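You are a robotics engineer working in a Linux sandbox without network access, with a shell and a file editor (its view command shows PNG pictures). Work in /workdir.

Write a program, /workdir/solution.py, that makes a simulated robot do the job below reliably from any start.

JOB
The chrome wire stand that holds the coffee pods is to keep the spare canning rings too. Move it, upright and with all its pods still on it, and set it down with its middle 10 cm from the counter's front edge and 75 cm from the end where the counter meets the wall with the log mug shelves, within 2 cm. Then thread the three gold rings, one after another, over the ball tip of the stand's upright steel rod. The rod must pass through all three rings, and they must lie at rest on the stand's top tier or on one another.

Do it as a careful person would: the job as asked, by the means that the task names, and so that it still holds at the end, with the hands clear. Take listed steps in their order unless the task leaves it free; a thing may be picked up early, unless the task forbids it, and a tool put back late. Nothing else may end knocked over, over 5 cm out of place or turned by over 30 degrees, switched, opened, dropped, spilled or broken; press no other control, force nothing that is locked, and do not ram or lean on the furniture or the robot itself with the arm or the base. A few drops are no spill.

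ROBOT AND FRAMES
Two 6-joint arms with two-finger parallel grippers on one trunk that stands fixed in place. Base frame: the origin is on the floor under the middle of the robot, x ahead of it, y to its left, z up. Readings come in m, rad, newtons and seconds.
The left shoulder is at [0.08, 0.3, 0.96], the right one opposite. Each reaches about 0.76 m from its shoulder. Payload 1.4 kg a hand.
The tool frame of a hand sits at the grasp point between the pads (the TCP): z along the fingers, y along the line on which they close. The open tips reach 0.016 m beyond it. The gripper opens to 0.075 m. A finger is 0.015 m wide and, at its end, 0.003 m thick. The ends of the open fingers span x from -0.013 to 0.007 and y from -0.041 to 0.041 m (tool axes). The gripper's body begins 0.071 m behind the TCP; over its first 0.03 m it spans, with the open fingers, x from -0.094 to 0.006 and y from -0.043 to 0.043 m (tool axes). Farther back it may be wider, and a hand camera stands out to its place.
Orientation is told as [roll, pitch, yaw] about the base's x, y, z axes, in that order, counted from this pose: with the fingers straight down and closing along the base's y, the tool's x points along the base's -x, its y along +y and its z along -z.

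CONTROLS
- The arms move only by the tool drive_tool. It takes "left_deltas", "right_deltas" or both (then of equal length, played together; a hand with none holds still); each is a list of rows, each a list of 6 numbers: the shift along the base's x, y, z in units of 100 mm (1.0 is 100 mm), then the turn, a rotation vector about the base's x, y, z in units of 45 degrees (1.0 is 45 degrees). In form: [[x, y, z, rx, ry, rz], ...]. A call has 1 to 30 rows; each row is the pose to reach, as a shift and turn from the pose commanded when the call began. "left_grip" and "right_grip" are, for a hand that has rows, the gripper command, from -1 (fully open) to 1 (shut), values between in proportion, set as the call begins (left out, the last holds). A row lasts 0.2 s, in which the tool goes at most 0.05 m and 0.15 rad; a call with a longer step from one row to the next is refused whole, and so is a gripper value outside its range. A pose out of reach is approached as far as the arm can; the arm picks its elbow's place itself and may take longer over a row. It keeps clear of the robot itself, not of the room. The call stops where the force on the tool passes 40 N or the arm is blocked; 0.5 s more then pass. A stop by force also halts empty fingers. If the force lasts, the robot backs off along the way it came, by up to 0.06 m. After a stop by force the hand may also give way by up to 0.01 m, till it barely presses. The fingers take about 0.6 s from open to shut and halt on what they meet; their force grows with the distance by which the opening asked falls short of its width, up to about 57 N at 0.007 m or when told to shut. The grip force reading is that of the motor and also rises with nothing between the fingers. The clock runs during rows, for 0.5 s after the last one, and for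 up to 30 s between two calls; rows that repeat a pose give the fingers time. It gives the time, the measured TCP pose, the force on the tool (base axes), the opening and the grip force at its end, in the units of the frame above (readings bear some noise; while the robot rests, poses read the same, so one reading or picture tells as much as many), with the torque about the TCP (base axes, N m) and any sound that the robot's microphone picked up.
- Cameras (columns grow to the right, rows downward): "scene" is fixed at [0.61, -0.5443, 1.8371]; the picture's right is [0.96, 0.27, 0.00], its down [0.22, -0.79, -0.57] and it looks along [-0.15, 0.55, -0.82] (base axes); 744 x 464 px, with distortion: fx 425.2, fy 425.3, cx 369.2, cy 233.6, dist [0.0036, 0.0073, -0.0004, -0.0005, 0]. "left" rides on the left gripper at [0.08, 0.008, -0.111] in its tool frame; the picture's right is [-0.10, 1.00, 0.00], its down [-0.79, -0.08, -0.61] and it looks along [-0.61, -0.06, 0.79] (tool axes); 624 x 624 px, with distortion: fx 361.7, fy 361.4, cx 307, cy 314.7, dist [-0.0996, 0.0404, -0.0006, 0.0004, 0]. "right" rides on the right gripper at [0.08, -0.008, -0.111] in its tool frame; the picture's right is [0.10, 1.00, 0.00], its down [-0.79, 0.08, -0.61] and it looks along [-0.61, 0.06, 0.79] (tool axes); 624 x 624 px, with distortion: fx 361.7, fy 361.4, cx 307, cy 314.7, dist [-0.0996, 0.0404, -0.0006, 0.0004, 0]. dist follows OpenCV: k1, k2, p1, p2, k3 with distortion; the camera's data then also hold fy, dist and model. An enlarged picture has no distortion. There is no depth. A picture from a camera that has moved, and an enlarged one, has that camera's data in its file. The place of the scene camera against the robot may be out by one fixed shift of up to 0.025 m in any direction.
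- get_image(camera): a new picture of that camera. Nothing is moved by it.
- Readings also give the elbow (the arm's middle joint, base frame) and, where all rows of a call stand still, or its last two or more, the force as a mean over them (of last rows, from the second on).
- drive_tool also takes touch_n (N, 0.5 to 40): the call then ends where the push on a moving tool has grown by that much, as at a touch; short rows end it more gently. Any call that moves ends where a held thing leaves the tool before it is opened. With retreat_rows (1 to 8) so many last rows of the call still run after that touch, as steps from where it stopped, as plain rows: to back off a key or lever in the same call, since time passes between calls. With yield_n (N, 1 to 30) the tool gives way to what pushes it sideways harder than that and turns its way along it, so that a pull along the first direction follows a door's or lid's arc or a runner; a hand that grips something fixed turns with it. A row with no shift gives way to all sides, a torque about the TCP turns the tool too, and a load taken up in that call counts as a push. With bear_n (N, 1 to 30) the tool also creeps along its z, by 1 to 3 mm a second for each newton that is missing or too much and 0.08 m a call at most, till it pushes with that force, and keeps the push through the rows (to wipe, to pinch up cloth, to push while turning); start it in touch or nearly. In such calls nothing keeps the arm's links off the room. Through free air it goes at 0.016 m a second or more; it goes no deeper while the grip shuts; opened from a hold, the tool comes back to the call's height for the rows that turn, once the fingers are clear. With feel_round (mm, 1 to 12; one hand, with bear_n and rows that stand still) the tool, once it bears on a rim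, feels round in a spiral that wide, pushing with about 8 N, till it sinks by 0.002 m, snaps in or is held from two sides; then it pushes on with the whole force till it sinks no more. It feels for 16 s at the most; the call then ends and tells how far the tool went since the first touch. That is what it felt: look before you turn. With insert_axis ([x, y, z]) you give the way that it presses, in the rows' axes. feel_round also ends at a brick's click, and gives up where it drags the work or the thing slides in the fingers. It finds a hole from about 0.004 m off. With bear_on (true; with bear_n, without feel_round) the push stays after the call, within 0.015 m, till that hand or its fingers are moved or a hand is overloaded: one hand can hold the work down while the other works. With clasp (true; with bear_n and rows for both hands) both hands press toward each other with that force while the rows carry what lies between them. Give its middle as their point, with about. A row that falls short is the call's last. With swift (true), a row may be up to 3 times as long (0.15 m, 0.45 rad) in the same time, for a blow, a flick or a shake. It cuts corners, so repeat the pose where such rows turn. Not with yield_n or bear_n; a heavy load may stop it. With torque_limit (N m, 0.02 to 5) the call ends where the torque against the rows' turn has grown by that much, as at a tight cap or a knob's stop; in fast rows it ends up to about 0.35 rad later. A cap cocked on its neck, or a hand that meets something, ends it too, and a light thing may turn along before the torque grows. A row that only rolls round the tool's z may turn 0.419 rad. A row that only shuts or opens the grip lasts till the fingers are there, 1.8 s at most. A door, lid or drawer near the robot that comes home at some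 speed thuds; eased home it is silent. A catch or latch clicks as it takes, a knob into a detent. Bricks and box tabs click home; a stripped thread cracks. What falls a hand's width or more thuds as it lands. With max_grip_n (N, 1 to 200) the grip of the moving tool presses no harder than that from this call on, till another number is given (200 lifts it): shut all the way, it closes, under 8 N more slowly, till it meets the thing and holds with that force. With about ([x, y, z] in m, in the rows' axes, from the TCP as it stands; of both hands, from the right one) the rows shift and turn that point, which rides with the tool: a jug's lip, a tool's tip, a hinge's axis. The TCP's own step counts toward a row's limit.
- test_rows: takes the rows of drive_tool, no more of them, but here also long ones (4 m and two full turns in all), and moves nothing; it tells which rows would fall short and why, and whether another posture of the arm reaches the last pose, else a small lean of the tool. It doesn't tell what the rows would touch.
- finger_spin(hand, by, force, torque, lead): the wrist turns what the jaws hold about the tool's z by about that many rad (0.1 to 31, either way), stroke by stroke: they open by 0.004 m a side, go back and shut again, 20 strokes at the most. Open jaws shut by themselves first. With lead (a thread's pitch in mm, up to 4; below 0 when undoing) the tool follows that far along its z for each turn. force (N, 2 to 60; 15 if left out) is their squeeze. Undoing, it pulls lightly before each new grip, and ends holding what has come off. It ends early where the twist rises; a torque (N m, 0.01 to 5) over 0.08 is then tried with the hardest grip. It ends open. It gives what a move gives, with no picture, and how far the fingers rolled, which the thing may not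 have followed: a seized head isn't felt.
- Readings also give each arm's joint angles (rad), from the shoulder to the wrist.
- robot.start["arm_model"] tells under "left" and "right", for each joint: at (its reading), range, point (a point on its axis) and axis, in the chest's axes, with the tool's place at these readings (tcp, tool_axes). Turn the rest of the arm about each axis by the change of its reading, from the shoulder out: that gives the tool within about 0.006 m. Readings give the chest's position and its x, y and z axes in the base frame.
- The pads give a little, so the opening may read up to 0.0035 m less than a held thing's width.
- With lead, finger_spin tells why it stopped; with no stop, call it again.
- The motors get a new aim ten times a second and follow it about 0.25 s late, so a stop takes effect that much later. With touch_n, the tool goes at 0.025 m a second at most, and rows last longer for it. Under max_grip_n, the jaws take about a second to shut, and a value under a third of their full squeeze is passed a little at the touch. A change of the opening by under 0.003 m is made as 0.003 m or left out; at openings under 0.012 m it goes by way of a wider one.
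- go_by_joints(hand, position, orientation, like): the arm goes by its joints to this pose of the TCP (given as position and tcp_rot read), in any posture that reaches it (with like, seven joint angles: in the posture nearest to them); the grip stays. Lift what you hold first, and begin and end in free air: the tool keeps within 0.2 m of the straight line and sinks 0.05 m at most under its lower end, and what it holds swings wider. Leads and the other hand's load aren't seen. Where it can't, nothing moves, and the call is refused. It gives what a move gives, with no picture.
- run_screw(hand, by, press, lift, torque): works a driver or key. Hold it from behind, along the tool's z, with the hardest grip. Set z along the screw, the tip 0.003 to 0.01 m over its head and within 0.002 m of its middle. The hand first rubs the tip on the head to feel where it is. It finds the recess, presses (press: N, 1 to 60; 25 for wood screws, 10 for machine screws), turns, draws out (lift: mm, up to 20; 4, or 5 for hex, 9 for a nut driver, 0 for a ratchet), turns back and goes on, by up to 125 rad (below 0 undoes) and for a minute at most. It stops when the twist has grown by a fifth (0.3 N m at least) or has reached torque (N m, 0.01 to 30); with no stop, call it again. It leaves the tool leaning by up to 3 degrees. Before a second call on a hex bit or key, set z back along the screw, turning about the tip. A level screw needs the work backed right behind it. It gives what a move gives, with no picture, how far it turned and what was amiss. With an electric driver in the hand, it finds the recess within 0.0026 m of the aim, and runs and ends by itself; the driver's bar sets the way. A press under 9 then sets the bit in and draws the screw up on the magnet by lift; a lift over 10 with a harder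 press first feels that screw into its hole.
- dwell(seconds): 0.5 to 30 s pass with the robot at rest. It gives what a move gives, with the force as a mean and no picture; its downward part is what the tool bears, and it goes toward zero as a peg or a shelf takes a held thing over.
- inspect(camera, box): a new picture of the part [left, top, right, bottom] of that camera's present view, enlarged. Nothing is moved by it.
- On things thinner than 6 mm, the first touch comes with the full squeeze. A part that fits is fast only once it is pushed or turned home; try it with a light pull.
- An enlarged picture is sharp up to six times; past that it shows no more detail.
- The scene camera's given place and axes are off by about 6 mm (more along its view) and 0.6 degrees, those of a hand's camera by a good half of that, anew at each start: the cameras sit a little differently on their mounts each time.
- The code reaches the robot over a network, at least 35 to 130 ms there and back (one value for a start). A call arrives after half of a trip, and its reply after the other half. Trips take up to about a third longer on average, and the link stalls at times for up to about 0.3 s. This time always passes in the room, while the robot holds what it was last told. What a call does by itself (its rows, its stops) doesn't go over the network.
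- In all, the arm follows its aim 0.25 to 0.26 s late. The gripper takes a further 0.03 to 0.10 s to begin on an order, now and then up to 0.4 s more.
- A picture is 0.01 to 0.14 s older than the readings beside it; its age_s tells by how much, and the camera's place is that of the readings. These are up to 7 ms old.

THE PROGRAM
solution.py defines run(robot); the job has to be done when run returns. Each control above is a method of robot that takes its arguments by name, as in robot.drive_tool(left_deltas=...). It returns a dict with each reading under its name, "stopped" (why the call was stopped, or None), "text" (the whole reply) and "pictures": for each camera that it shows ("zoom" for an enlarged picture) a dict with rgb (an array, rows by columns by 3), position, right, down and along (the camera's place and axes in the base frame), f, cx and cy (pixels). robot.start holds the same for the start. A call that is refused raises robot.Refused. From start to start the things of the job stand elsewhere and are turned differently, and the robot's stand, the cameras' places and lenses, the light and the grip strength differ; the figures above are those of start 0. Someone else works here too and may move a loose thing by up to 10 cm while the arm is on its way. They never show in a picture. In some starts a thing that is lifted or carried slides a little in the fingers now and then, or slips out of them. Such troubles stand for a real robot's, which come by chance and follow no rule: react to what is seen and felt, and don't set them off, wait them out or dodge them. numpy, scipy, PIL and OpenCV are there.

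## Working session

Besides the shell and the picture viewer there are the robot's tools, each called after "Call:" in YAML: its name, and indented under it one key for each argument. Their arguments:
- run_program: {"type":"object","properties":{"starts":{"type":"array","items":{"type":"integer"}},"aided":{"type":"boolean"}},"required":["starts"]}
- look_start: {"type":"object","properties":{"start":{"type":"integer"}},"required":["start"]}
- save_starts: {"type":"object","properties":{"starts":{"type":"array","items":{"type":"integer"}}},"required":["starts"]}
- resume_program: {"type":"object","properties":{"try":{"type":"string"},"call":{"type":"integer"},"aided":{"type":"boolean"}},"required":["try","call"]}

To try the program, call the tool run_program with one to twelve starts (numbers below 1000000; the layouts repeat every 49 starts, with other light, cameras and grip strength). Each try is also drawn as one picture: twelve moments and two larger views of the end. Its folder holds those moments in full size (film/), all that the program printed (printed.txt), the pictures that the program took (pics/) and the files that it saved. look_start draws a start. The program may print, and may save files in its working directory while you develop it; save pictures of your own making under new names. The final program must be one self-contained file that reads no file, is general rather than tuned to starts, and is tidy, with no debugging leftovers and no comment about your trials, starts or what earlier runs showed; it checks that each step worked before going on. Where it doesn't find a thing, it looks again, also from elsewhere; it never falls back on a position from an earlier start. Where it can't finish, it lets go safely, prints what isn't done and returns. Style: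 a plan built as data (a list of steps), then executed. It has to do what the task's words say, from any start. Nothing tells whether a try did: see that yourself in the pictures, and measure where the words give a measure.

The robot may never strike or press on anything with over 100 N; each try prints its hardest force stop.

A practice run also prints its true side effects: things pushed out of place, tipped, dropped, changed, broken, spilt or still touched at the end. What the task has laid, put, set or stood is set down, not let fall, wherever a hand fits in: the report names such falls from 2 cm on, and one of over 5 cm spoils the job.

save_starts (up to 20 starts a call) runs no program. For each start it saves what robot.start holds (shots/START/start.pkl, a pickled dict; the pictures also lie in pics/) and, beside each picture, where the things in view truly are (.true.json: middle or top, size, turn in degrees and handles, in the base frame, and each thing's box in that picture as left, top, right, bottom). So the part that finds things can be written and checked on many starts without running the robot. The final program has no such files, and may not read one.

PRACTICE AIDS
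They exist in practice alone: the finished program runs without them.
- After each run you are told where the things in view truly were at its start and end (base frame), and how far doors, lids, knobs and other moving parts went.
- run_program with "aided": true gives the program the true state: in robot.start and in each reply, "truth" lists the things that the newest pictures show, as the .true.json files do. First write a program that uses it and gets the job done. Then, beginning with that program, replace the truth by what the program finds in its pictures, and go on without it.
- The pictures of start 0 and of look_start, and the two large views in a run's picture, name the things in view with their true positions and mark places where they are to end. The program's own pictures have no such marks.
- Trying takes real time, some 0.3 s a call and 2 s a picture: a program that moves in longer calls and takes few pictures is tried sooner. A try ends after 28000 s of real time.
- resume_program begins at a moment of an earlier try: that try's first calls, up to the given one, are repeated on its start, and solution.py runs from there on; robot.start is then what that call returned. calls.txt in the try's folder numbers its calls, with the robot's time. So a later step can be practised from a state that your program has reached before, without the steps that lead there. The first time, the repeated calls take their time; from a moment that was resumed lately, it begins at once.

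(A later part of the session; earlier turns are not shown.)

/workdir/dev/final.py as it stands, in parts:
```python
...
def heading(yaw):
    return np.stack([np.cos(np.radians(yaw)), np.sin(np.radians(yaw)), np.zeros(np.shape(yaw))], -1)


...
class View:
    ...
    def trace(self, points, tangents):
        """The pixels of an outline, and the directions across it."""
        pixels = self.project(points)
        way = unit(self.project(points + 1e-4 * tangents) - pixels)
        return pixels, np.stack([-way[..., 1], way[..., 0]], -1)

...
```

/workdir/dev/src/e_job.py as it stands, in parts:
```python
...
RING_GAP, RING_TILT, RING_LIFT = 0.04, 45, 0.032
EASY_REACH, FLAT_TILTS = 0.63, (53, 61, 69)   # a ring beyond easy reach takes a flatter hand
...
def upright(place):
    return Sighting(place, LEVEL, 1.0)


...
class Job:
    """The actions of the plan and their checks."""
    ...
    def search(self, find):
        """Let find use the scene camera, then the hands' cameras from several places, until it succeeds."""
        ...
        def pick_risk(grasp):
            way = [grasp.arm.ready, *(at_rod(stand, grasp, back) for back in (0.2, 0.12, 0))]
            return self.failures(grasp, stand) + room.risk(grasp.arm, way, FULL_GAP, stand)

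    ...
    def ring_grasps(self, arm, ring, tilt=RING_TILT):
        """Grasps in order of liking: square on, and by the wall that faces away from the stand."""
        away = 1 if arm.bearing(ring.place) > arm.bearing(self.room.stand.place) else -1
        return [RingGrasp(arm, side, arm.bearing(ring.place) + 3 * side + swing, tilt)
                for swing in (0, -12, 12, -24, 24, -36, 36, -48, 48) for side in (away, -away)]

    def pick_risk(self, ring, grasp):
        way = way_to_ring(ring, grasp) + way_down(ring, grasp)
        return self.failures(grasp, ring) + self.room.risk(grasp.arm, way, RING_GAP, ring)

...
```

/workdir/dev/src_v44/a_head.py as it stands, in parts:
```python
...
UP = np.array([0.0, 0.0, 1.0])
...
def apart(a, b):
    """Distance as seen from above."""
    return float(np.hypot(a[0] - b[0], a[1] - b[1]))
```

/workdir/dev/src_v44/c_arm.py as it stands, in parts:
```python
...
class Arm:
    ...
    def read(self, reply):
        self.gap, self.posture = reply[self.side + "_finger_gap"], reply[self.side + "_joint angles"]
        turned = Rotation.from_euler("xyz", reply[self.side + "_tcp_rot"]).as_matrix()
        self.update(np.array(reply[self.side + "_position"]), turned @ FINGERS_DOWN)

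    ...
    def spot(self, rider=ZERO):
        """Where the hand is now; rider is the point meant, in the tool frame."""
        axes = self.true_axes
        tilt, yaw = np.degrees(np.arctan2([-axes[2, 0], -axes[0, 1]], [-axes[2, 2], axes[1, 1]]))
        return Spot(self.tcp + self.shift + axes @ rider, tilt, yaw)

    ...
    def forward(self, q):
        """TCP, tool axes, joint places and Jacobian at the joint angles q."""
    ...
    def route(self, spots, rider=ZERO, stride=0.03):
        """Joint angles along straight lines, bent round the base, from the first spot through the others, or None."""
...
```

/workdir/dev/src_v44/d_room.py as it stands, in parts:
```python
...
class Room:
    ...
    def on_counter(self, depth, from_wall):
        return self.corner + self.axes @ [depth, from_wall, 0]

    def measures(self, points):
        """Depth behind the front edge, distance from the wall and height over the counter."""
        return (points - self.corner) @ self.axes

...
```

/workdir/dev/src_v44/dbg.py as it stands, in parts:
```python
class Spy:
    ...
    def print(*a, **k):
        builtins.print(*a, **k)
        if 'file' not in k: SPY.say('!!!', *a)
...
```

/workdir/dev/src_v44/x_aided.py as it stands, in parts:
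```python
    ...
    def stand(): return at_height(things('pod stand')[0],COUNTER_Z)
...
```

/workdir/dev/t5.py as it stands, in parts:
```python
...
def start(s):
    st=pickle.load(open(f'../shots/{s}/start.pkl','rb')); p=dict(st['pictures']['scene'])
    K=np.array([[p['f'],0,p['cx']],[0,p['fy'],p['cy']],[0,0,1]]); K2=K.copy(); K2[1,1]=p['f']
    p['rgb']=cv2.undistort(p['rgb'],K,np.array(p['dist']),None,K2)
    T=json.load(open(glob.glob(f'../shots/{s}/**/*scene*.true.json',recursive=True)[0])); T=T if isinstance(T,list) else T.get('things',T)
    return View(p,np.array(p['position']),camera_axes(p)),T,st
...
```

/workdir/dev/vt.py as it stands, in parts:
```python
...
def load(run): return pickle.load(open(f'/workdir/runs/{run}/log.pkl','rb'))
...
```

```bash
cd /workdir; cat > dev/map.py <<'EOF'
import json,pickle,sys,time,numpy as np,os
os.environ['OMP_NUM_THREADS']='1'
np.set_printoptions(precision=3,suppress=True,linewidth=200)
exec(''.join(open('/workdir/dev/src/'+f).read() for f in ('a_head.py','b_vision.py','c_arm.py','d_room.py','e_job.py')))
class R: pass
def make(s):
    r=R(); r.start=pickle.load(open(f'/workdir/shots/{s}/start.pkl','rb'))
    T0=json.load(open(f'/workdir/shots/{s}/pics/000_scene.true.json'))['things']
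    T=T0+json.load(open(f'/workdir/shots/{s}/pics/000_left.true.json'))['things']
    g=lambda n,T=T:[np.array(o['centre']) for o in T if o['name']==n]
    off=g('coffee cabinet left drawer')[0]-[.667,.242,.742] if g('coffee cabinet left drawer') else g('back door lever')[0]-[.298,.631,.98]
    job=Job(r); room=job.room
    room.corner=np.array([.455,.55,.91])+off*[1,1,0]
    room.stand=upright(room.goal); rings=g('canning ring',T0)
    room.canister=upright(np.array([.715,.03,.91])+off*[1,1,0])
    for a in job.arms:
        a.q=a.route([a.spot(),a.home])[-1]; a.tcp,a.axes=a.forward(a.q)[:2]
    return job,off,rings
def how(job,p):
    room=job.room; ring=upright(p); room.rings=[ring]
    if apart(p,room.stand.place)<0.115 or apart(p,room.canister.place)<0.085 or room.measures(p)[0]<0.035: return '.'
    for k,tilt in enumerate((RING_TILT,*FLAT_TILTS)):
        for arm in sorted(job.arms,key=lambda a:apart(a.base,p)):
            if apart(arm.base,p)>0.8: continue
            for grasp in job.ring_grasps(arm,ring,tilt):
                if job.pick_risk(ring,grasp)<np.inf: return str(k)
    return 'X'
if __name__=='__main__':
    if sys.argv[1]=='info':
        for s in range(36):
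            job,off,rings=make(s); print(s,off[:2],[job.room.measures(p)[:2].round(2).tolist() for p in rings])
    else:
        s=int(sys.argv[1]); job,off,rings=make(s); print(s,off)
        ws=np.arange(0.25,1.1,0.04); print('     ',''.join(f'{int(round(w*100)):4d}' for w in ws))
        for d in np.arange(0.29,0.03,-0.03):
            print(f'{d:.2f} ',''.join('   '+how(job,job.room.on_counter(d,w)+0.0075*UP) for w in ws),flush=True)
EOF
python3 dev/map.py info; (timeout 500 python3 dev/map.py 33 > /tmp/m33.txt & timeout 500 python3 dev/map.py 0 > /tmp/m0.txt; wait); cat /tmp/m33.txt /tmp/m0.txt
```

```text
0 [0. 0.] [[0.04, 0.4], [0.12, 0.62], [0.11, 0.9]]
1 [0.   0.05] [[0.05, 0.4], [0.11, 0.57], [0.15, 0.9]]
2 [0. 0.] [[0.08, 0.42], [0.15, 0.53], [0.13, 1.0]]
3 [0.05 0.05] [[0.11, 0.34], [0.14, 0.57], [0.19, 0.9]]
4 [0. 0.] [[0.1, 0.43], [0.09, 0.6], [0.17, 0.93]]
5 [0. 0.] [[0.11, 0.47], [0.07, 0.6], [0.19, 0.98]]
6 [0.05 0.05] [[0.09, 0.4], [0.07, 0.52], [0.18, 0.95]]
7 [0.   0.05] [[0.12, 0.48], [0.06, 0.61], [0.21, 0.91]]
8 [0. 0.] [[0.03, 0.44], [0.11, 0.6], [0.11, 0.9]]
9 [0.05 0.  ] [[0.04, 0.44], [0.12, 0.57], [0.05, 0.91]]
10 [0. 0.] [[0.04, 0.39], [0.03, 0.6], [0.21, 0.89]]
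11 [0. 0.] [[0.03, 0.44], [0.07, 0.58], [0.07, 0.97]]
12 [0. 0.] [[0.07, 0.42], [0.04, 0.54], [0.08, 0.99]]
13 [0. 0.] [[0.04, 0.44], [0.07, 0.62], [0.17, 0.89]]
14 [0. 0.] [[0.05, 0.35], [0.11, 0.48], [0.12, 0.91]]
15 [0. 0.] [[0.05, 0.47], [0.08, 0.59], [0.08, 0.99]]
16 [0.05 0.05] [[0.11, 0.34], [0.09, 0.54], [0.1, 0.93]]
17 [0.   0.05] [[0.13, 0.44], [0.06, 0.6], [0.08, 1.0]]
18 [0.   0.05] [[0.06, 0.48], [0.08, 0.6], [0.09, 0.93]]
19 [0.  0.1] [[0.06, 0.42], [0.12, 0.54], [0.08, 0.92]]
20 [0.   0.05] [[0.13, 0.35], [0.1, 0.57], [0.08, 0.91]]
21 [0.   0.05] [[0.09, 0.44], [0.08, 0.57], [0.11, 0.97]]
22 [0.05 0.05] [[0.08, 0.48], [0.11, 0.59], [0.03, 1.02]]
23 [0. 0.] [[0.08, 0.46], [0.06, 0.62], [0.11, 1.03]]
24 [0. 0.] [[0.06, 0.48], [0.05, 0.58], [0.18, 0.9]]
25 [0. 0.] [[0.04, 0.47], [0.09, 0.58], [0.09, 0.98]]
26 [0.  0.1] [[0.13, 0.44], [0.04, 0.56], [0.11, 0.94]]
27 [0.05 0.  ] [[0.07, 0.36], [0.09, 0.56], [0.12, 0.88]]
28 [0. 0.] [[0.05, 0.42], [0.11, 0.57], [0.15, 0.9]]
29 [0. 0.] [[0.08, 0.44], [0.12, 0.58], [0.16, 0.96]]
30 [0. 0.] [[0.13, 0.36], [0.15, 0.54], [0.2, 0.93]]
31 [0. 0.] [[0.09, 0.47], [0.13, 0.6], [0.04, 0.88]]
32 [0. 0.] [[0.09, 0.43], [0.05, 0.61], [0.21, 0.91]]
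33 [0.05 0.  ] [[0.09, 0.45], [0.1, 0.57], [0.19, 0.95]]
34 [0. 0.] [[0.13, 0.44], [0.04, 0.57], [0.14, 1.03]]
35 [0.05 0.  ] [[0.12, 0.46], [0.09, 0.57], [0.06, 1.0]]
33 [0.05 0.   0.  ]
        25  29  33  37  41  45  49  53  57  61  65  69  73  77  81  85  89  93  97 101 105 109
0.29     X   X   X   X   X   .   .   .   .   X   X   X   X   X   X   X   X   X   X   X   X   X
0.26     X   X   X   X   X   .   .   .   .   X   X   X   X   X   X   X   X   X   X   X   X   X
0.23     0   0   0   0   X   .   .   .   .   X   X   X   X   X   X   X   0   0   0   X   X   X
0.20     0   0   0   0   0   0   .   .   .   X   X   X   .   .   0   0   0   0   0   0   0   X
0.17     0   0   0   0   0   0   0   0   0   0   0   .   .   .   .   0   0   0   0   0   0   0
0.14     0   0   0   0   0   0   0   0   0   0   .   .   .   .   .   .   0   0   0   0   0   0
0.11     0   0   0   0   0   0   0   0   0   0   .   .   .   .   .   .   0   0   0   0   0   0
0.08     0   0   0   0   0   0   0   0   0   0   .   .   .   .   .   .   0   0   0   0   0   0
0.05     0   0   0   0   0   0   0   0   0   0   .   .   .   .   .   .   0   0   0   0   0   0
0 [0. 0. 0.]
        25  29  33  37  41  45  49  53  57  61  65  69  73  77  81  85  89  93  97 101 105 109
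0.29     0   0   X   X   X   .   .   .   .   X   X   X   X   X   X   X   X   X   X   X   X   X
0.26     0   0   0   0   0   .   .   .   .   X   X   X   X   X   X   0   0   0   0   0   0   X
0.23     0   0   0   0   0   .   .   .   .   X   X   X   X   X   0   0   0   0   0   0   0   0
0.20     0   0   0   0   0   0   .   .   .   0   1   X   .   .   0   0   0   0   0   0   0   0
0.17     0   0   0   0   0   0   0   0   0   0   0   .   .   .   .   0   0   0   0   0   0   0
0.14     0   0   0   0   0   0   0   0   0   0   .   .   .   .   .   .   0   0   0   0   0   0
0.11     0   0   0   0   0   0   0   0   0   0   .   .   .   .   .   .   0   0   0   0   0   0
0.08     0   0   0   0   0   0   0   0   0   0   .   .   .   .   .   .   0   0   0   0   0   0
0.05     0   0   0   0   0   0   0   0   0   0   .   .   .   .   .   .   0   0   0   0   0   0
```

```bash
cd /workdir; cat > dev/nudges.py <<'EOF'
import glob,re,ast,numpy as np
n=0; ev=[]
for f in sorted(glob.glob('runs/*/trace.txt')):
    L=open(f).read().split('\n')
    if not any("'canni'" in l for l in L): continue
    n+=1
    seen=[]; gripped=[]
    for l in L:
        m=re.search(r"take_ring \w n=\d+ \[\s*(-?\d+)\s+(-?\d+)\s+(-?\d+)\].* g(\d+\.\d)",l)
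        if m and float(m[4])<15: gripped.append(np.array([int(m[1]),int(m[2])])/1000)
        m=re.search(r"(\[\('.*\])$",l)
        if 'PIC' in l and m:
            for name,c,t in ast.literal_eval(m[1]):
                if name=='canni' and abs(c[2]-0.917)<0.003:
                    c=np.array(c[:2])
                    if all(np.linalg.norm(c-s)>0.025 for s in seen):
                        if len(seen)>=3:
                            c0=[s for s in seen[:3] if np.linalg.norm(c-s)<0.11 and all(np.linalg.norm(g-s)>0.05 for g in gripped)]
                            if c0 and not any(e[0]==f for e in ev): ev.append((f,min(c0,key=lambda s:np.linalg.norm(c-s)),c))
                        seen.append(c)
print(n,len(ev))
done=set()
for f,a,b in ev:
    s=f.split('/')[1].split('_')[1]
    if (s,tuple(b.round(2))) in done: continue
    done.add((s,tuple(b.round(2))))
    d=b-a; print(f.split('/')[1],a,b,round(np.linalg.norm(d),3),round(np.degrees(np.arctan2(d[1],d[0]))),'reach',round(min(np.hypot(b[0]-.06,b[1]-y) for y in (.3,-.3)),3))
EOF
python3 dev/nudges.py
```

```text
136 30
012_start1 [0.502 0.201] [0.555 0.23 ] 0.06 29 reach 0.5
016_start33 [ 0.699 -0.402] [ 0.697 -0.34 ] 0.062 92 reach 0.638
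022_start22 [0.613 0.011] [0.548 0.011] 0.065 180 reach 0.567
026_start28 [ 0.602 -0.352] [ 0.549 -0.403] 0.074 -136 reach 0.5
031_start16 [0.59  0.056] [0.635 0.029] 0.052 -31 reach 0.636
032_start8 [ 0.568 -0.355] [ 0.524 -0.323] 0.054 144 reach 0.465
034_start49 [0.494 0.154] [0.567 0.118] 0.081 -26 reach 0.539
034_start52 [ 0.693 -0.302] [ 0.729 -0.264] 0.052 47 reach 0.67
035_start51 [0.531 0.133] [0.517 0.066] 0.068 -102 reach 0.513
035_start54 [ 0.523 -0.052] [ 0.617 -0.03 ] 0.097 13 reach 0.619
035_start56 [ 0.666 -0.306] [ 0.641 -0.372] 0.071 -111 reach 0.585
035_start58 [ 0.623 -0.021] [ 0.618 -0.079] 0.058 -95 reach 0.6
036_start68 [0.573 0.11 ] [0.6   0.174] 0.069 67 reach 0.555
036_start70 [ 0.562 -0.373] [ 0.595 -0.443] 0.077 -65 reach 0.554
036_start72 [0.53  0.089] [0.558 0.132] 0.051 57 reach 0.526
036_start74 [ 0.546 -0.028] [0.61  0.018] 0.079 36 reach 0.618
036_start75 [ 0.563 -0.289] [ 0.628 -0.215] 0.098 49 reach 0.574
036_start78 [ 0.578 -0.029] [0.518 0.023] 0.079 139 reach 0.535
037_start101 [ 0.693 -0.302] [ 0.718 -0.253] 0.055 63 reach 0.66
037_start79 [ 0.652 -0.376] [ 0.6   -0.445] 0.086 -127 reach 0.559
037_start80 [0.545 0.076] [0.521 0.023] 0.058 -114 reach 0.538
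040_start85 [0.469 0.405] [0.472 0.331] 0.074 -88 reach 0.413
041_start183 [0.38  0.501] [0.355 0.438] 0.068 -112 reach 0.326
041_start36 [0.469 0.405] [0.481 0.455] 0.051 77 reach 0.449
042_start232 [0.469 0.405] [0.52  0.386] 0.054 -20 reach 0.468
042_start379 [0.469 0.405] [0.535 0.388] 0.068 -14 reach 0.483
043_start379 [0.469 0.405] [0.533 0.417] 0.065 11 reach 0.487
043_start477 [0.38  0.501] [0.394 0.582] 0.082 80 reach 0.437
044_start18 [0.511 0.118] [0.525 0.05 ] 0.069 -78 reach 0.528
044_start42 [ 0.542 -0.342] [ 0.563 -0.437] 0.097 -78 reach 0.521
```

```bash
cd /workdir; cat > dev/mc.py <<'EOF'
import sys,os
os.environ['OMP_NUM_THREADS']='1'
sys.path.insert(0,'/workdir/dev')
from map import *
part=int(sys.argv[1]); tot=0; bad=[]
for s in range(part,36,2):
    job,off,rings=make(s); rng=np.random.default_rng(s)
    for k,p in enumerate(rings):
        for _ in range(16):
            q=p+rng.uniform(.05,.1)*heading(rng.uniform(0,360)); m=job.room.measures(q)
            if m[0]<0.035 or apart(q,job.room.stand.place)<0.115 or apart(q,job.room.canister.place)<0.085: continue
            tot+=1
            if m[0]>0.17 and how(job,q)=='X':
                bad.append(1); print(s,k,m[:2],'reach',[round(apart(a.base,q),3) for a in job.arms],flush=True)
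print(tot,len(bad))
EOF
(timeout 560 python3 dev/mc.py 0 > /tmp/mc0.txt & timeout 560 python3 dev/mc.py 1 > /tmp/mc1.txt; wait); cat /tmp/mc0.txt /tmp/mc1.txt
```

```text
6 2 [0.265 1.003] reach [0.998, 0.717]
6 2 [0.272 0.953] reach [0.97, 0.719]
6 2 [0.266 0.916] reach [0.941, 0.711]
22 1 [0.19  0.575] reach [0.692, 0.713]
22 1 [0.194 0.595] reach [0.704, 0.708]
22 1 [0.189 0.614] reach [0.708, 0.696]
22 1 [0.197 0.613] reach [0.715, 0.704]
32 2 [0.301 0.906] reach [0.957, 0.699]
32 2 [0.295 0.894] reach [0.944, 0.691]
600 9
3 1 [0.216 0.606] reach [0.728, 0.724]
3 1 [0.177 0.647] reach [0.712, 0.671]
3 2 [0.214 0.81 ] reach [0.833, 0.665]
3 2 [0.233 0.821] reach [0.855, 0.682]
3 2 [0.267 0.917] reach [0.942, 0.712]
3 2 [0.269 0.875] reach [0.916, 0.714]
7 2 [0.291 0.961] reach [0.953, 0.689]
9 1 [0.173 0.548] reach [0.686, 0.688]
29 1 [0.216 0.601] reach [0.705, 0.66]
33 2 [0.236 1.008] reach [1.019, 0.699]
33 2 [0.245 0.926] reach [0.966, 0.694]
33 2 [0.255 1.007] reach [1.032, 0.718]
594 12
```

Call:
run_program:
  starts: [119,120,121,122,123,124,125,126,127,128]

```text
start 119: the program ran to its end; ended at 221 s after 188 calls; force stops 0; side effects: none; picture: runs/047_start119/film.png
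truly, at the start (base frame, m): pod stand middle [0.568, 0.415, 1.035], turned 174.0 degrees; canning ring middle [0.543, 0.163, 0.917], turned -156.0 degrees; canning ring middle [0.535, 0.034, 0.917], turned -140.0 degrees; canning ring middle [0.562, -0.373, 0.917], turned 68.0 degrees; coffee pod middle [0.533, 0.386, 0.94], turned 174.0 degrees; coffee pod middle [0.539, 0.45, 0.94], turned 174.0 degrees; coffee pod middle [0.597, 0.38, 0.94], turned 174.0 degrees; coffee pod middle [0.603, 0.444, 0.94], turned 174.0 degrees; coffee cabinet left drawer middle [0.667, 0.292, 0.742], slid to 0.0 (shut 0.0, open 0.384); coffee cabinet right drawer middle [0.667, -0.224, 0.742], slid to 0.0 (shut 0.0, open 0.384); back door lever middle [0.298, 0.681, 0.98], turned to -0.0 degrees (shut 0.0, open 45.0); creamer canister middle [0.715, 0.08, 1.035], turned -25.0 degrees
truly, at the end (base frame, m): pod stand middle [0.546, -0.145, 1.035], turned 117.0 degrees; canning ring middle [0.552, -0.146, 1.116], turned 178.0 degrees; canning ring middle [0.551, -0.147, 1.086], turned -164.0 degrees; canning ring middle [0.552, -0.145, 1.101], turned 97.0 degrees; coffee pod middle [0.504, -0.135, 0.94], turned 116.0 degrees; coffee pod middle [0.532, -0.188, 0.94], turned 117.0 degrees; coffee pod middle [0.563, -0.111, 0.94], turned 117.0 degrees; coffee pod middle [0.59, -0.16, 0.94], turned 117.0 degrees; back door lever middle [0.298, 0.681, 0.98], turned to -0.0 degrees (shut 0.0, open 45.0); red door curtain middle [0.005, 0.522, 1.195], turned to 0.0 degrees (shut 0.0, open 80.0)
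truly, parts that move: coffee cabinet left drawer slides from 0 (shut) to 384 (open) mm: 0 at the start, 0 to 0 on the way, 0 at the end; coffee cabinet right drawer slides from 0 (shut) to 384 (open) mm: 0 at the start, 0 to 0 on the way, 0 at the end; back door lever turns from 0 (shut) to 45 (open) degrees: -0 at the start, -0 to -0 on the way, -0 at the end; red door curtain turns from 0 (shut) to 80 (open) degrees: 0 at the start, 0 to 0 on the way, 0 at the end; coffee maker lid turns from 0 (shut) to 75 (open) degrees: 54.9 at the start, 54.9 to 54.9 on the way, 54.9 at the end; pendant light switch turns from -25 (shut) to 25 (open) degrees: 25 at the start, 25 to 25 on the way, 25 at the end; ceiling light switch turns from -25 (shut) to 25 (open) degrees: -25 at the start, -25 to -25 on the way, -25 at the end; pod coffee maker small cup button slides from 0 (shut) to 3 (open) mm: -0 at the start, -0 to -0 on the way, -0 at the end
Done: the stand is at its new place with the three rings on its rod.

start 120: the program ran to its end; ended at 230 s after 197 calls; force stops 0; side effects: none; picture: runs/047_start120/film.png
truly, at the start (base frame, m): pod stand middle [0.682, 0.411, 1.035], turned -2.0 degrees; canning ring middle [0.582, 0.122, 0.917], turned -62.0 degrees; canning ring middle [0.613, 0.011, 0.917], turned 86.0 degrees; canning ring middle [0.536, -0.417, 0.917], turned -173.0 degrees; coffee pod middle [0.649, 0.38, 0.94], turned -2.0 degrees; coffee pod middle [0.651, 0.444, 0.94], turned -2.0 degrees; coffee pod middle [0.713, 0.378, 0.94], turned -2.0 degrees; coffee cabinet left drawer middle [0.717, 0.292, 0.742], slid to 0.0 (shut 0.0, open 0.384); coffee pod middle [0.715, 0.442, 0.94], turned -2.0 degrees; coffee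 cabinet right drawer middle [0.717, -0.224, 0.742], slid to 0.0 (shut 0.0, open 0.384); back door lever middle [0.348, 0.681, 0.98], turned to -0.0 degrees (shut 0.0, open 45.0)
truly, at the end (base frame, m): pod stand middle [0.6, -0.151, 1.035], turned -57.0 degrees; canning ring middle [0.601, -0.15, 1.101], turned -92.0 degrees; canning ring middle [0.6, -0.151, 1.086], turned 61.0 degrees; canning ring middle [0.6, -0.146, 1.116], turned -140.0 degrees; coffee pod middle [0.556, -0.142, 0.94], turned -57.0 degrees; coffee pod middle [0.591, -0.195, 0.94], turned -57.0 degrees; back door lever middle [0.348, 0.681, 0.98], turned to -0.0 degrees (shut 0.0, open 45.0); red door curtain middle [0.055, 0.522, 1.195], turned to 0.0 degrees (shut 0.0, open 80.0); coffee pod middle [0.609, -0.107, 0.94], turned -57.0 degrees; coffee pod middle [0.644, -0.16, 0.94], turned -57.0 degrees; back door middle [0.035, 0.681, 0.861], turned to 0.0 degrees (shut 0.0, open 100.0)
truly, parts that move: coffee cabinet left drawer slides from 0 (shut) to 384 (open) mm: 0 at the start, 0 to 0 on the way, 0 at the end; coffee cabinet right drawer slides from 0 (shut) to 384 (open) mm: 0 at the start, 0 to 0 on the way, 0 at the end; back door lever turns from 0 (shut) to 45 (open) degrees: -0 at the start, -0 to -0 on the way, -0 at the end; red door curtain turns from 0 (shut) to 80 (open) degrees: 0 at the start, 0 to 0 on the way, 0 at the end; back door turns from 0 (shut) to 100 (open) degrees: 0 at the start, 0 to 0 on the way, 0 at the end; coffee maker lid turns from 0 (shut) to 75 (open) degrees: 54.9 at the start, 54.9 to 54.9 on the way, 54.9 at the end; pendant light switch turns from -25 (shut) to 25 (open) degrees: 25 at the start, 25 to 25 on the way, 25 at the end;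 ceiling light switch turns from -25 (shut) to 25 (open) degrees: -25 at the start, -25 to -25 on the way, -25 at the end
Done: the stand is at its new place with the three rings on its rod.

start 121: the program ran to its end; ended at 258 s after 234 calls; force stops 0; side effects: none; picture: runs/047_start121/film.png
truly, at the start (base frame, m): pod stand middle [0.657, 0.326, 1.035], turned 2.0 degrees; canning ring middle [0.53, 0.089, 0.917], turned -63.0 degrees; canning ring middle [0.512, -0.074, 0.917], turned -178.0 degrees; canning ring middle [0.567, -0.48, 0.917], turned 176.0 degrees; coffee pod middle [0.627, 0.292, 0.94], turned 2.0 degrees; coffee pod middle [0.623, 0.356, 0.94], turned 2.0 degrees; coffee pod middle [0.691, 0.296, 0.94], turned 2.0 degrees; coffee pod middle [0.687, 0.36, 0.94], turned 2.0 degrees; coffee cabinet right drawer middle [0.667, -0.274, 0.742], slid to 0.0 (shut 0.0, open 0.384); coffee cabinet left drawer middle [0.667, 0.242, 0.742], slid to 0.0 (shut 0.0, open 0.384); creamer canister middle [0.715, 0.03, 1.035], turned -25.0 degrees
truly, at the end (base frame, m): pod stand middle [0.55, -0.199, 1.035], turned -62.0 degrees; canning ring middle [0.558, -0.196, 1.116], turned -95.0 degrees; canning ring middle [0.553, -0.198, 1.086], turned 167.0 degrees; canning ring middle [0.557, -0.197, 1.101], turned -152.0 degrees; coffee pod middle [0.507, -0.187, 0.94], turned -62.0 degrees; coffee pod middle [0.537, -0.243, 0.94], turned -62.0 degrees; coffee pod middle [0.563, -0.156, 0.94], turned -62.0 degrees; coffee pod middle [0.592, -0.211, 0.94], turned -63.0 degrees; red door curtain middle [0.005, 0.472, 1.195], turned to 0.0 degrees (shut 0.0, open 80.0); back door middle [-0.015, 0.631, 0.861],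 turned to 0.0 degrees (shut 0.0, open 100.0)
truly, parts that move: coffee cabinet right drawer slides from 0 (shut) to 384 (open) mm: 0 at the start, 0 to 0 on the way, 0 at the end; coffee cabinet left drawer slides from 0 (shut) to 384 (open) mm: 0 at the start, 0 to 0 on the way, 0 at the end; red door curtain turns from 0 (shut) to 80 (open) degrees: 0 at the start, 0 to 0 on the way, 0 at the end; back door turns from 0 (shut) to 100 (open) degrees: 0 at the start, 0 to 0 on the way, 0 at the end; coffee maker lid turns from 0 (shut) to 75 (open) degrees: 54.9 at the start, 54.9 to 54.9 on the way, 54.9 at the end; pod coffee maker small cup button slides from 0 (shut) to 3 (open) mm: -0 at the start, -0 to -0 on the way, -0 at the end; pendant light switch turns from -25 (shut) to 25 (open) degrees: 25 at the start, 25 to 25 on the way, 25 at the end; ceiling light switch turns from -25 (shut) to 25 (open) degrees: -25 at the start, -25 to -25 on the way, -25 at the end
thread ring 1: the ring has been moved
Done: the stand is at its new place with the three rings on its rod.

start 122: the program ran to its end; ended at 244 s after 209 calls; force stops 0; side effects: none; picture: runs/047_start122/film.png
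truly, at the start (base frame, m): pod stand middle [0.557, 0.285, 1.035], turned 87.0 degrees; canning ring middle [0.513, 0.074, 0.917], turned 1.0 degrees; canning ring middle [0.503, -0.034, 0.917], turned 71.0 degrees; canning ring middle [0.633, -0.352, 0.917], turned 156.0 degrees; coffee pod middle [0.527, 0.318, 0.94], turned 87.0 degrees; coffee pod middle [0.524, 0.255, 0.94], turned 87.0 degrees; coffee pod middle [0.59, 0.315, 0.94], turned 87.0 degrees; coffee pod middle [0.587, 0.252, 0.94], turned 87.0 degrees; coffee cabinet right drawer middle [0.667, -0.274, 0.742], slid to 0.0 (shut 0.0, open 0.384); coffee cabinet left drawer middle [0.667, 0.242, 0.742], slid to 0.0 (shut 0.0, open 0.384)
truly, at the end (base frame, m): pod stand middle [0.548, -0.199, 1.035], turned 27.0 degrees; canning ring middle [0.544, -0.201, 1.116], turned -50.0 degrees; canning ring middle [0.546, -0.201, 1.086], turned 38.0 degrees; canning ring middle [0.547, -0.2, 1.101], turned -166.0 degrees; coffee pod middle [0.506, -0.187, 0.94], turned 27.0 degrees; coffee pod middle [0.538, -0.247, 0.94], turned 24.0 degrees; coffee pod middle [0.562, -0.156, 0.94], turned 27.0 degrees; coffee pod middle [0.596, -0.215, 0.94], turned 28.0 degrees; red door curtain middle [0.005, 0.472, 1.195], turned to 0.0 degrees (shut 0.0, open 80.0); back door middle [-0.015, 0.631, 0.861], turned to 0.0 degrees (shut 0.0, open 100.0); coffee cabinet left drawer middle [0.667, 0.242, 0.742], slid to 0.0 (shut 0.0, open 0.384); coffee cabinet right drawer middle [0.667, -0.274, 0.742], slid to 0.0 (shut 0.0, open 0.384)
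truly, parts that move: coffee cabinet right drawer slides from 0 (shut) to 384 (open) mm: 0 at the start, 0 to 0 on the way, 0 at the end; coffee cabinet left drawer slides from 0 (shut) to 384 (open) mm: 0 at the start, 0 to 0 on the way, 0 at the end; red door curtain turns from 0 (shut) to 80 (open) degrees: 0 at the start, 0 to 0 on the way, 0 at the end; back door turns from 0 (shut) to 100 (open) degrees: 0 at the start, 0 to 0 on the way, 0 at the end; coffee maker lid turns from 0 (shut) to 75 (open) degrees: 54.9 at the start, 54.9 to 54.9 on the way, 54.9 at the end; pendant light switch turns from -25 (shut) to 25 (open) degrees: 25 at the start, 25 to 25 on the way, 25 at the end; ceiling light switch turns from -25 (shut) to 25 (open) degrees: -25 at the start, -25 to -25 on the way, -25 at the end; pod coffee maker large cup button slides from 0 (shut) to 3 (open) mm: -0 at the start, -0 to -0 on the way, -0 at the end
Done: the stand is at its new place with the three rings on its rod.

start 123: the program ran to its end; ended at 223 s after 197 calls; force stops 0; side effects: none; picture: runs/047_start123/film.png
truly, at the start (base frame, m): pod stand middle [0.584, 0.267, 1.035], turned -172.0 degrees; canning ring middle [0.495, 0.077, 0.917], turned -174.0 degrees; canning ring middle [0.546, -0.028, 0.917], turned -154.0 degrees; canning ring middle [0.548, -0.429, 0.917], turned 82.0 degrees; coffee pod middle [0.548, 0.294, 0.94], turned -172.0 degrees; coffee pod middle [0.557, 0.231, 0.94], turned -172.0 degrees; coffee cabinet right drawer middle [0.667, -0.274, 0.742], slid to 0.0 (shut 0.0, open 0.384); back door lever middle [0.298, 0.631, 0.98], turned to -0.0 degrees (shut 0.0, open 45.0); coffee cabinet left drawer middle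 [0.667, 0.242, 0.742], slid to 0.0 (shut 0.0, open 0.384)
truly, at the end (base frame, m): pod stand middle [0.545, -0.202, 1.035], turned 139.0 degrees; canning ring middle [0.546, -0.204, 1.116], turned 149.0 degrees; canning ring middle [0.546, -0.203, 1.086], turned 176.0 degrees; canning ring middle [0.545, -0.204, 1.101], turned 120.0 degrees; coffee pod middle [0.5, -0.206, 0.94], turned 140.0 degrees; coffee pod middle [0.549, -0.247, 0.94], turned 139.0 degrees; coffee pod middle [0.541, -0.157, 0.94], turned 140.0 degrees; back door lever middle [0.298, 0.631, 0.98], turned to -0.0 degrees (shut 0.0, open 45.0); coffee pod middle [0.59, -0.198, 0.94], turned 139.0 degrees; red door curtain middle [0.005, 0.472, 1.195], turned to 0.0 degrees (shut 0.0, open 80.0); back door middle [-0.015, 0.631, 0.861], turned to 0.0 degrees (shut 0.0, open 100.0); coffee cabinet right drawer middle [0.667, -0.274, 0.742], slid to 0.0 (shut 0.0, open 0.384)
truly, parts that move: coffee cabinet right drawer slides from 0 (shut) to 384 (open) mm: 0 at the start, 0 to 0 on the way, 0 at the end; back door lever turns from 0 (shut) to 45 (open) degrees: -0 at the start, -0 to -0 on the way, -0 at the end; coffee cabinet left drawer slides from 0 (shut) to 384 (open) mm: 0 at the start, 0 to 0 on the way, 0 at the end; red door curtain turns from 0 (shut) to 80 (open) degrees: 0 at the start, 0 to 0 on the way, 0 at the end; back door turns from 0 (shut) to 100 (open) degrees: 0 at the start, 0 to 0 on the way, 0 at the end; coffee maker lid turns from 0 (shut) to 75 (open) degrees: 54.9 at the start, 54.9 to 54.9 on the way, 54.9 at the end; pendant light switch turns from -25 (shut) to 25 (open) degrees: 25 at the start, 25 to 25 on the way, 25 at the end; ceiling light switch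 turns from -25 (shut) to 25 (open) degrees: -25 at the start, -25 to -25 on the way, -25 at the end
Done: the stand is at its new place with the three rings on its rod.

start 124: the program ran to its end; ended at 257 s after 212 calls; force stops 0; side effects: none; picture: runs/047_start124/film.png
truly, at the start (base frame, m): pod stand middle [0.605, 0.45, 1.035], turned -4.0 degrees; canning ring middle [0.587, 0.209, 0.917], turned -168.0 degrees; canning ring middle [0.493, 0.094, 0.917], turned -62.0 degrees; canning ring middle [0.563, -0.289, 0.917], turned -95.0 degrees; back door lever middle [0.298, 0.731, 0.98], turned to -0.0 degrees (shut 0.0, open 45.0); coffee pod middle [0.575, 0.483, 0.94], turned -4.0 degrees; coffee pod middle [0.572, 0.42, 0.94], turned -4.0 degrees; coffee cabinet right drawer middle [0.667, -0.174, 0.742], slid to 0.0 (shut 0.0, open 0.384); back door middle [-0.015, 0.731, 0.861], turned to 0.0 degrees (shut 0.0, open 100.0); coffee pod middle [0.638, 0.48, 0.94], turned -4.0 degrees; coffee pod middle [0.635, 0.417, 0.94], turned -4.0 degrees; red door curtain middle [0.005, 0.572, 1.195], turned to 0.0 degrees (shut 0.0, open 80.0)
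truly, at the end (base frame, m): pod stand middle [0.55, -0.097, 1.035], turned -61.0 degrees; canning ring middle [0.552, -0.099, 1.116], turned 166.0 degrees; canning ring middle [0.553, -0.097, 1.101], turned -79.0 degrees; canning ring middle [0.55, -0.096, 1.086], turned -77.0 degrees; coffee pod middle [0.538, -0.141, 0.94], turned -62.0 degrees; coffee pod middle [0.507, -0.085, 0.94], turned -62.0 degrees; coffee pod middle [0.593, -0.11, 0.94], turned -61.0 degrees; coffee pod middle [0.562, -0.054, 0.94], turned -61.0 degrees; back door lever middle [0.298, 0.731, 0.98], turned to -0.0 degrees (shut 0.0, open 45.0)
truly, parts that move: back door lever turns from 0 (shut) to 45 (open) degrees: -0 at the start, -0 to -0 on the way, -0 at the end; coffee cabinet right drawer slides from 0 (shut) to 384 (open) mm: 0 at the start, 0 to 0 on the way, 0 at the end; back door turns from 0 (shut) to 100 (open) degrees: 0 at the start, 0 to 0 on the way, 0 at the end; red door curtain turns from 0 (shut) to 80 (open) degrees: 0 at the start, 0 to 0 on the way, 0 at the end; coffee cabinet left drawer slides from 0 (shut) to 384 (open) mm: 0 at the start, 0 to 0 on the way, 0 at the end; coffee maker lid turns from 0 (shut) to 75 (open) degrees: 54.9 at the start, 54.9 to 54.9 on the way, 54.9 at the end; pendant light switch turns from -25 (shut) to 25 (open) degrees: 25 at the start, 25 to 25 on the way, 25 at the end; ceiling light switch turns from -25 (shut) to 25 (open) degrees: -25 at the start, -25 to -25 on the way, -25 at the end
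Done: the stand is at its new place with the three rings on its rod.

start 125: the program ran to its end; ended at 304 s after 249 calls; force stops 0; side effects: none; picture: runs/047_start125/film.png
truly, at the start (base frame, m): pod stand middle [0.641, 0.4, 1.035], turned -1.0 degrees; canning ring middle [0.578, 0.189, 0.917], turned 145.0 degrees; canning ring middle [0.598, -0.008, 0.917], turned -130.0 degrees; canning ring middle [0.629, -0.334, 0.917], turned -75.0 degrees; coffee pod middle [0.609, 0.368, 0.94], turned -1.0 degrees; coffee pod middle [0.609, 0.432, 0.94], turned -1.0 degrees; coffee pod middle [0.673, 0.368, 0.94], turned -1.0 degrees; coffee pod middle [0.673, 0.432, 0.94], turned -1.0 degrees; back door lever middle [0.348, 0.631, 0.98], turned to -0.0 degrees (shut 0.0, open 45.0); coffee cabinet right drawer middle [0.717, -0.274, 0.742], slid to 0.0 (shut 0.0, open 0.384); coffee cabinet left drawer middle [0.717, 0.242, 0.742], slid to 0.0 (shut 0.0, open 0.384)
truly, at the end (base frame, m): pod stand middle [0.596, -0.192, 1.035], turned -61.0 degrees; canning ring middle [0.605, -0.191, 1.116], turned 102.0 degrees; canning ring middle [0.601, -0.192, 1.101], turned -157.0 degrees; canning ring middle [0.598, -0.191, 1.086], turned -58.0 degrees; coffee pod middle [0.553, -0.182, 0.94], turned -60.0 degrees; coffee pod middle [0.584, -0.235, 0.94], turned -61.0 degrees; back door lever middle [0.348, 0.631, 0.98], turned to -0.0 degrees (shut 0.0, open 45.0); red door curtain middle [0.055, 0.472, 1.195], turned to 0.0 degrees (shut 0.0, open 80.0); coffee pod middle [0.607, -0.149, 0.94], turned -62.0 degrees; coffee pod middle [0.638, -0.205, 0.94], turned -61.0 degrees; back door middle [0.035, 0.631, 0.861], turned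 to 0.0 degrees (shut 0.0, open 100.0)
truly, parts that move: back door lever turns from 0 (shut) to 45 (open) degrees: -0 at the start, -0 to -0 on the way, -0 at the end; coffee cabinet right drawer slides from 0 (shut) to 384 (open) mm: 0 at the start, 0 to 0 on the way, 0 at the end; coffee cabinet left drawer slides from 0 (shut) to 384 (open) mm: 0 at the start, 0 to 0 on the way, 0 at the end; red door curtain turns from 0 (shut) to 80 (open) degrees: 0 at the start, 0 to 0 on the way, 0 at the end; back door turns from 0 (shut) to 100 (open) degrees: 0 at the start, 0 to 0 on the way, 0 at the end; ceiling light switch turns from -25 (shut) to 25 (open) degrees: -25 at the start, -25 to -25 on the way, -25 at the end; coffee maker lid turns from 0 (shut) to 75 (open) degrees: 54.9 at the start, 54.9 to 54.9 on the way, 54.9 at the end; pendant light switch turns from -25 (shut) to 25 (open) degrees: 25 at the start, 25 to 25 on the way, 25 at the end
Done: the stand is at its new place with the three rings on its rod.

start 126: the program ran to its end; ended at 244 s after 218 calls; force stops 0; side effects: none; picture: runs/047_start126/film.png
truly, at the start (base frame, m): pod stand middle [0.582, 0.379, 1.035], turned 88.0 degrees; canning ring middle [0.507, 0.132, 0.917], turned 127.0 degrees; canning ring middle [0.564, -0.023, 0.917], turned 170.0 degrees; canning ring middle [0.602, -0.352, 0.917], turned -19.0 degrees; coffee pod middle [0.549, 0.348, 0.94], turned 88.0 degrees; coffee pod middle [0.551, 0.412, 0.94], turned 88.0 degrees; coffee cabinet right drawer middle [0.667, -0.274, 0.742], slid to 0.0 (shut 0.0, open 0.384); coffee pod middle [0.613, 0.346, 0.94], turned 88.0 degrees; coffee pod middle [0.615, 0.41, 0.94], turned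 88.0 degrees; back door lever middle [0.298, 0.631, 0.98], turned to -0.0 degrees (shut 0.0, open 45.0); coffee cabinet left drawer middle [0.667, 0.242, 0.742], slid to 0.0 (shut 0.0, open 0.384)
truly, at the end (base frame, m): pod stand middle [0.545, -0.199, 1.035], turned 28.0 degrees; canning ring middle [0.554, -0.198, 1.116], turned 120.0 degrees; canning ring middle [0.552, -0.196, 1.101], turned 173.0 degrees; canning ring middle [0.549, -0.197, 1.086], turned -15.0 degrees; coffee pod middle [0.502, -0.187, 0.94], turned 28.0 degrees; coffee pod middle [0.532, -0.242, 0.94], turned 28.0 degrees; coffee pod middle [0.559, -0.157, 0.94], turned 29.0 degrees; back door lever middle [0.298, 0.631, 0.98], turned to -0.0 degrees (shut 0.0, open 45.0); coffee pod middle [0.588, -0.212, 0.94], turned 27.0 degrees; red door curtain middle [0.005, 0.472, 1.195], turned to 0.0 degrees (shut 0.0, open 80.0); back door middle [-0.015, 0.631, 0.861], turned to 0.0 degrees (shut 0.0, open 100.0)
truly, parts that move: coffee cabinet right drawer slides from 0 (shut) to 384 (open) mm: 0 at the start, 0 to 0 on the way, 0 at the end; back door lever turns from 0 (shut) to 45 (open) degrees: -0 at the start, -0 to -0 on the way, -0 at the end; coffee cabinet left drawer slides from 0 (shut) to 384 (open) mm: 0 at the start, 0 to 0 on the way, 0 at the end; red door curtain turns from 0 (shut) to 80 (open) degrees: 0 at the start, 0 to 0 on the way, 0 at the end; back door turns from 0 (shut) to 100 (open) degrees: 0 at the start, 0 to 0 on the way, 0 at the end; coffee maker lid turns from 0 (shut) to 75 (open) degrees: 54.9 at the start, 54.9 to 54.9 on the way, 54.9 at the end; pendant light switch turns from -25 (shut) to 25 (open) degrees: 25 at the start, 25 to 25 on the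 way, 25 at the end; ceiling light switch turns from -25 (shut) to 25 (open) degrees: -25 at the start, -25 to -25 on the way, -25 at the end
thread ring 1: the right hand does not see the thing where it was
Done: the stand is at its new place with the three rings on its rod.

start 127: the program ran to its end; ended at 234 s after 204 calls; force stops 0; side effects: none; picture: runs/047_start127/film.png
truly, at the start (base frame, m): pod stand middle [0.626, 0.36, 1.035], turned 83.0 degrees; canning ring middle [0.539, 0.109, 0.917], turned 67.0 degrees; canning ring middle [0.578, -0.029, 0.917], turned 54.0 degrees; canning ring middle [0.612, -0.408, 0.917], turned 29.0 degrees; coffee pod middle [0.591, 0.332, 0.94], turned 83.0 degrees; coffee pod middle [0.598, 0.395, 0.94], turned 83.0 degrees; coffee pod middle [0.661, 0.388, 0.94], turned 83.0 degrees; coffee cabinet right drawer middle [0.667, -0.274, 0.742], slid to 0.0 (shut 0.0, open 0.384); coffee cabinet left drawer middle [0.667, 0.242, 0.742], slid to 0.0 (shut 0.0, open 0.384); back door lever middle [0.298, 0.631, 0.98], turned to -0.0 degrees (shut 0.0, open 45.0); creamer canister middle [0.715, 0.03, 1.035], turned -25.0 degrees
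truly, at the end (base frame, m): pod stand middle [0.548, -0.198, 1.035], turned 29.0 degrees; canning ring middle [0.551, -0.196, 1.116], turned 41.0 degrees; canning ring middle [0.549, -0.199, 1.086], turned 39.0 degrees; canning ring middle [0.55, -0.197, 1.101], turned 50.0 degrees; coffee pod middle [0.504, -0.186, 0.94], turned 29.0 degrees; coffee pod middle [0.536, -0.242, 0.94], turned 29.0 degrees; coffee pod middle [0.56, -0.155, 0.94], turned 29.0 degrees; back door lever middle [0.298, 0.631, 0.98], turned to -0.0 degrees (shut 0.0, open 45.0); coffee pod middle [0.591, -0.21, 0.94], turned 29.0 degrees; red door curtain middle [0.005, 0.472, 1.195], turned to 0.0 degrees (shut 0.0, open 80.0); back door middle [-0.015, 0.631, 0.861], turned to 0.0 degrees (shut 0.0, open 100.0); coffee cabinet right drawer middle [0.667, -0.274, 0.742], slid to 0.0 (shut 0.0, open 0.384)
truly, parts that move: coffee cabinet right drawer slides from 0 (shut) to 384 (open) mm: 0 at the start, 0 to 0 on the way, 0 at the end; coffee cabinet left drawer slides from 0 (shut) to 384 (open) mm: 0 at the start, 0 to 0 on the way, 0 at the end; back door lever turns from 0 (shut) to 45 (open) degrees: -0 at the start, -0 to -0 on the way, -0 at the end; red door curtain turns from 0 (shut) to 80 (open) degrees: 0 at the start, 0 to 0 on the way, 0 at the end; back door turns from 0 (shut) to 100 (open) degrees: 0 at the start, 0 to 0 on the way, 0 at the end; coffee maker lid turns from 0 (shut) to 75 (open) degrees: 54.9 at the start, 54.9 to 54.9 on the way, 54.9 at the end; ceiling light switch turns from -25 (shut) to 25 (open) degrees: -25 at the start, -25 to -25 on the way, -25 at the end; pendant light switch turns from -25 (shut) to 25 (open) degrees: 25 at the start,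 25 to 25 on the way, 25 at the end
Done: the stand is at its new place with the three rings on its rod.

start 128: the program ran to its end; ended at 296 s after 241 calls; force stops 0; side effects: none; picture: runs/047_start128/film.png
truly, at the start (base frame, m): pod stand middle [0.659, 0.398, 1.035], turned -178.0 degrees; canning ring middle [0.582, 0.186, 0.917], turned -102.0 degrees; canning ring middle [0.607, 0.006, 0.917], turned 0.0 degrees; canning ring middle [0.652, -0.376, 0.917], turned -85.0 degrees; coffee pod middle [0.629, 0.365, 0.94], turned -178.0 degrees; coffee pod middle [0.626, 0.428, 0.94], turned -178.0 degrees; coffee cabinet right drawer middle [0.667, -0.274, 0.742], slid to 0.0 (shut 0.0, open 0.384); coffee pod middle [0.692, 0.368, 0.94], turned -178.0 degrees; coffee cabinet left drawer middle [0.667, 0.242, 0.742], slid to 0.0 (shut 0.0, open 0.384); coffee pod middle [0.689, 0.431, 0.94], turned -178.0 degrees; creamer canister middle [0.715, 0.03, 1.035], turned -25.0 degrees
truly, at the end (base frame, m): pod stand middle [0.545, -0.196, 1.035], turned 119.0 degrees; canning ring middle [0.553, -0.195, 1.116], turned -162.0 degrees; canning ring middle [0.549, -0.198, 1.086], turned -35.0 degrees; canning ring middle [0.551, -0.198, 1.101], turned -59.0 degrees; coffee pod middle [0.502, -0.184, 0.94], turned 119.0 degrees; coffee pod middle [0.533, -0.239, 0.94], turned 119.0 degrees; coffee pod middle [0.557, -0.153, 0.94], turned 119.0 degrees; back door lever middle [0.298, 0.631, 0.98], turned to -0.0 degrees (shut 0.0, open 45.0); coffee pod middle [0.588, -0.208, 0.94], turned 119.0 degrees; red door curtain middle [0.005, 0.472, 1.195], turned to 0.0 degrees (shut 0.0, open 80.0); back door middle [-0.015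, 0.631, 0.861], turned to 0.0 degrees (shut 0.0, open 100.0)
truly, parts that move: coffee cabinet right drawer slides from 0 (shut) to 384 (open) mm: 0 at the start, 0 to 0 on the way, 0 at the end; coffee cabinet left drawer slides from 0 (shut) to 384 (open) mm: 0 at the start, 0 to 0 on the way, 0 at the end; red door curtain turns from 0 (shut) to 80 (open) degrees: 0 at the start, 0 to 0 on the way, 0 at the end; back door turns from 0 (shut) to 100 (open) degrees: 0 at the start, 0 to 0 on the way, 0 at the end; back door lever turns from 0 (shut) to 45 (open) degrees: -0 at the start, -0 to -0 on the way, -0 at the end; coffee maker lid turns from 0 (shut) to 75 (open) degrees: 54.9 at the start, 54.9 to 54.9 on the way, 54.9 at the end; ceiling light switch turns from -25 (shut) to 25 (open) degrees: -25 at the start, -25 to -25 on the way, -25 at the end; pendant light switch turns from -25 (shut) to 25 (open) degrees: 25 at the start, 25 to 25 on the way, 25 at the end
Done: the stand is at its new place with the three rings on its rod.
```

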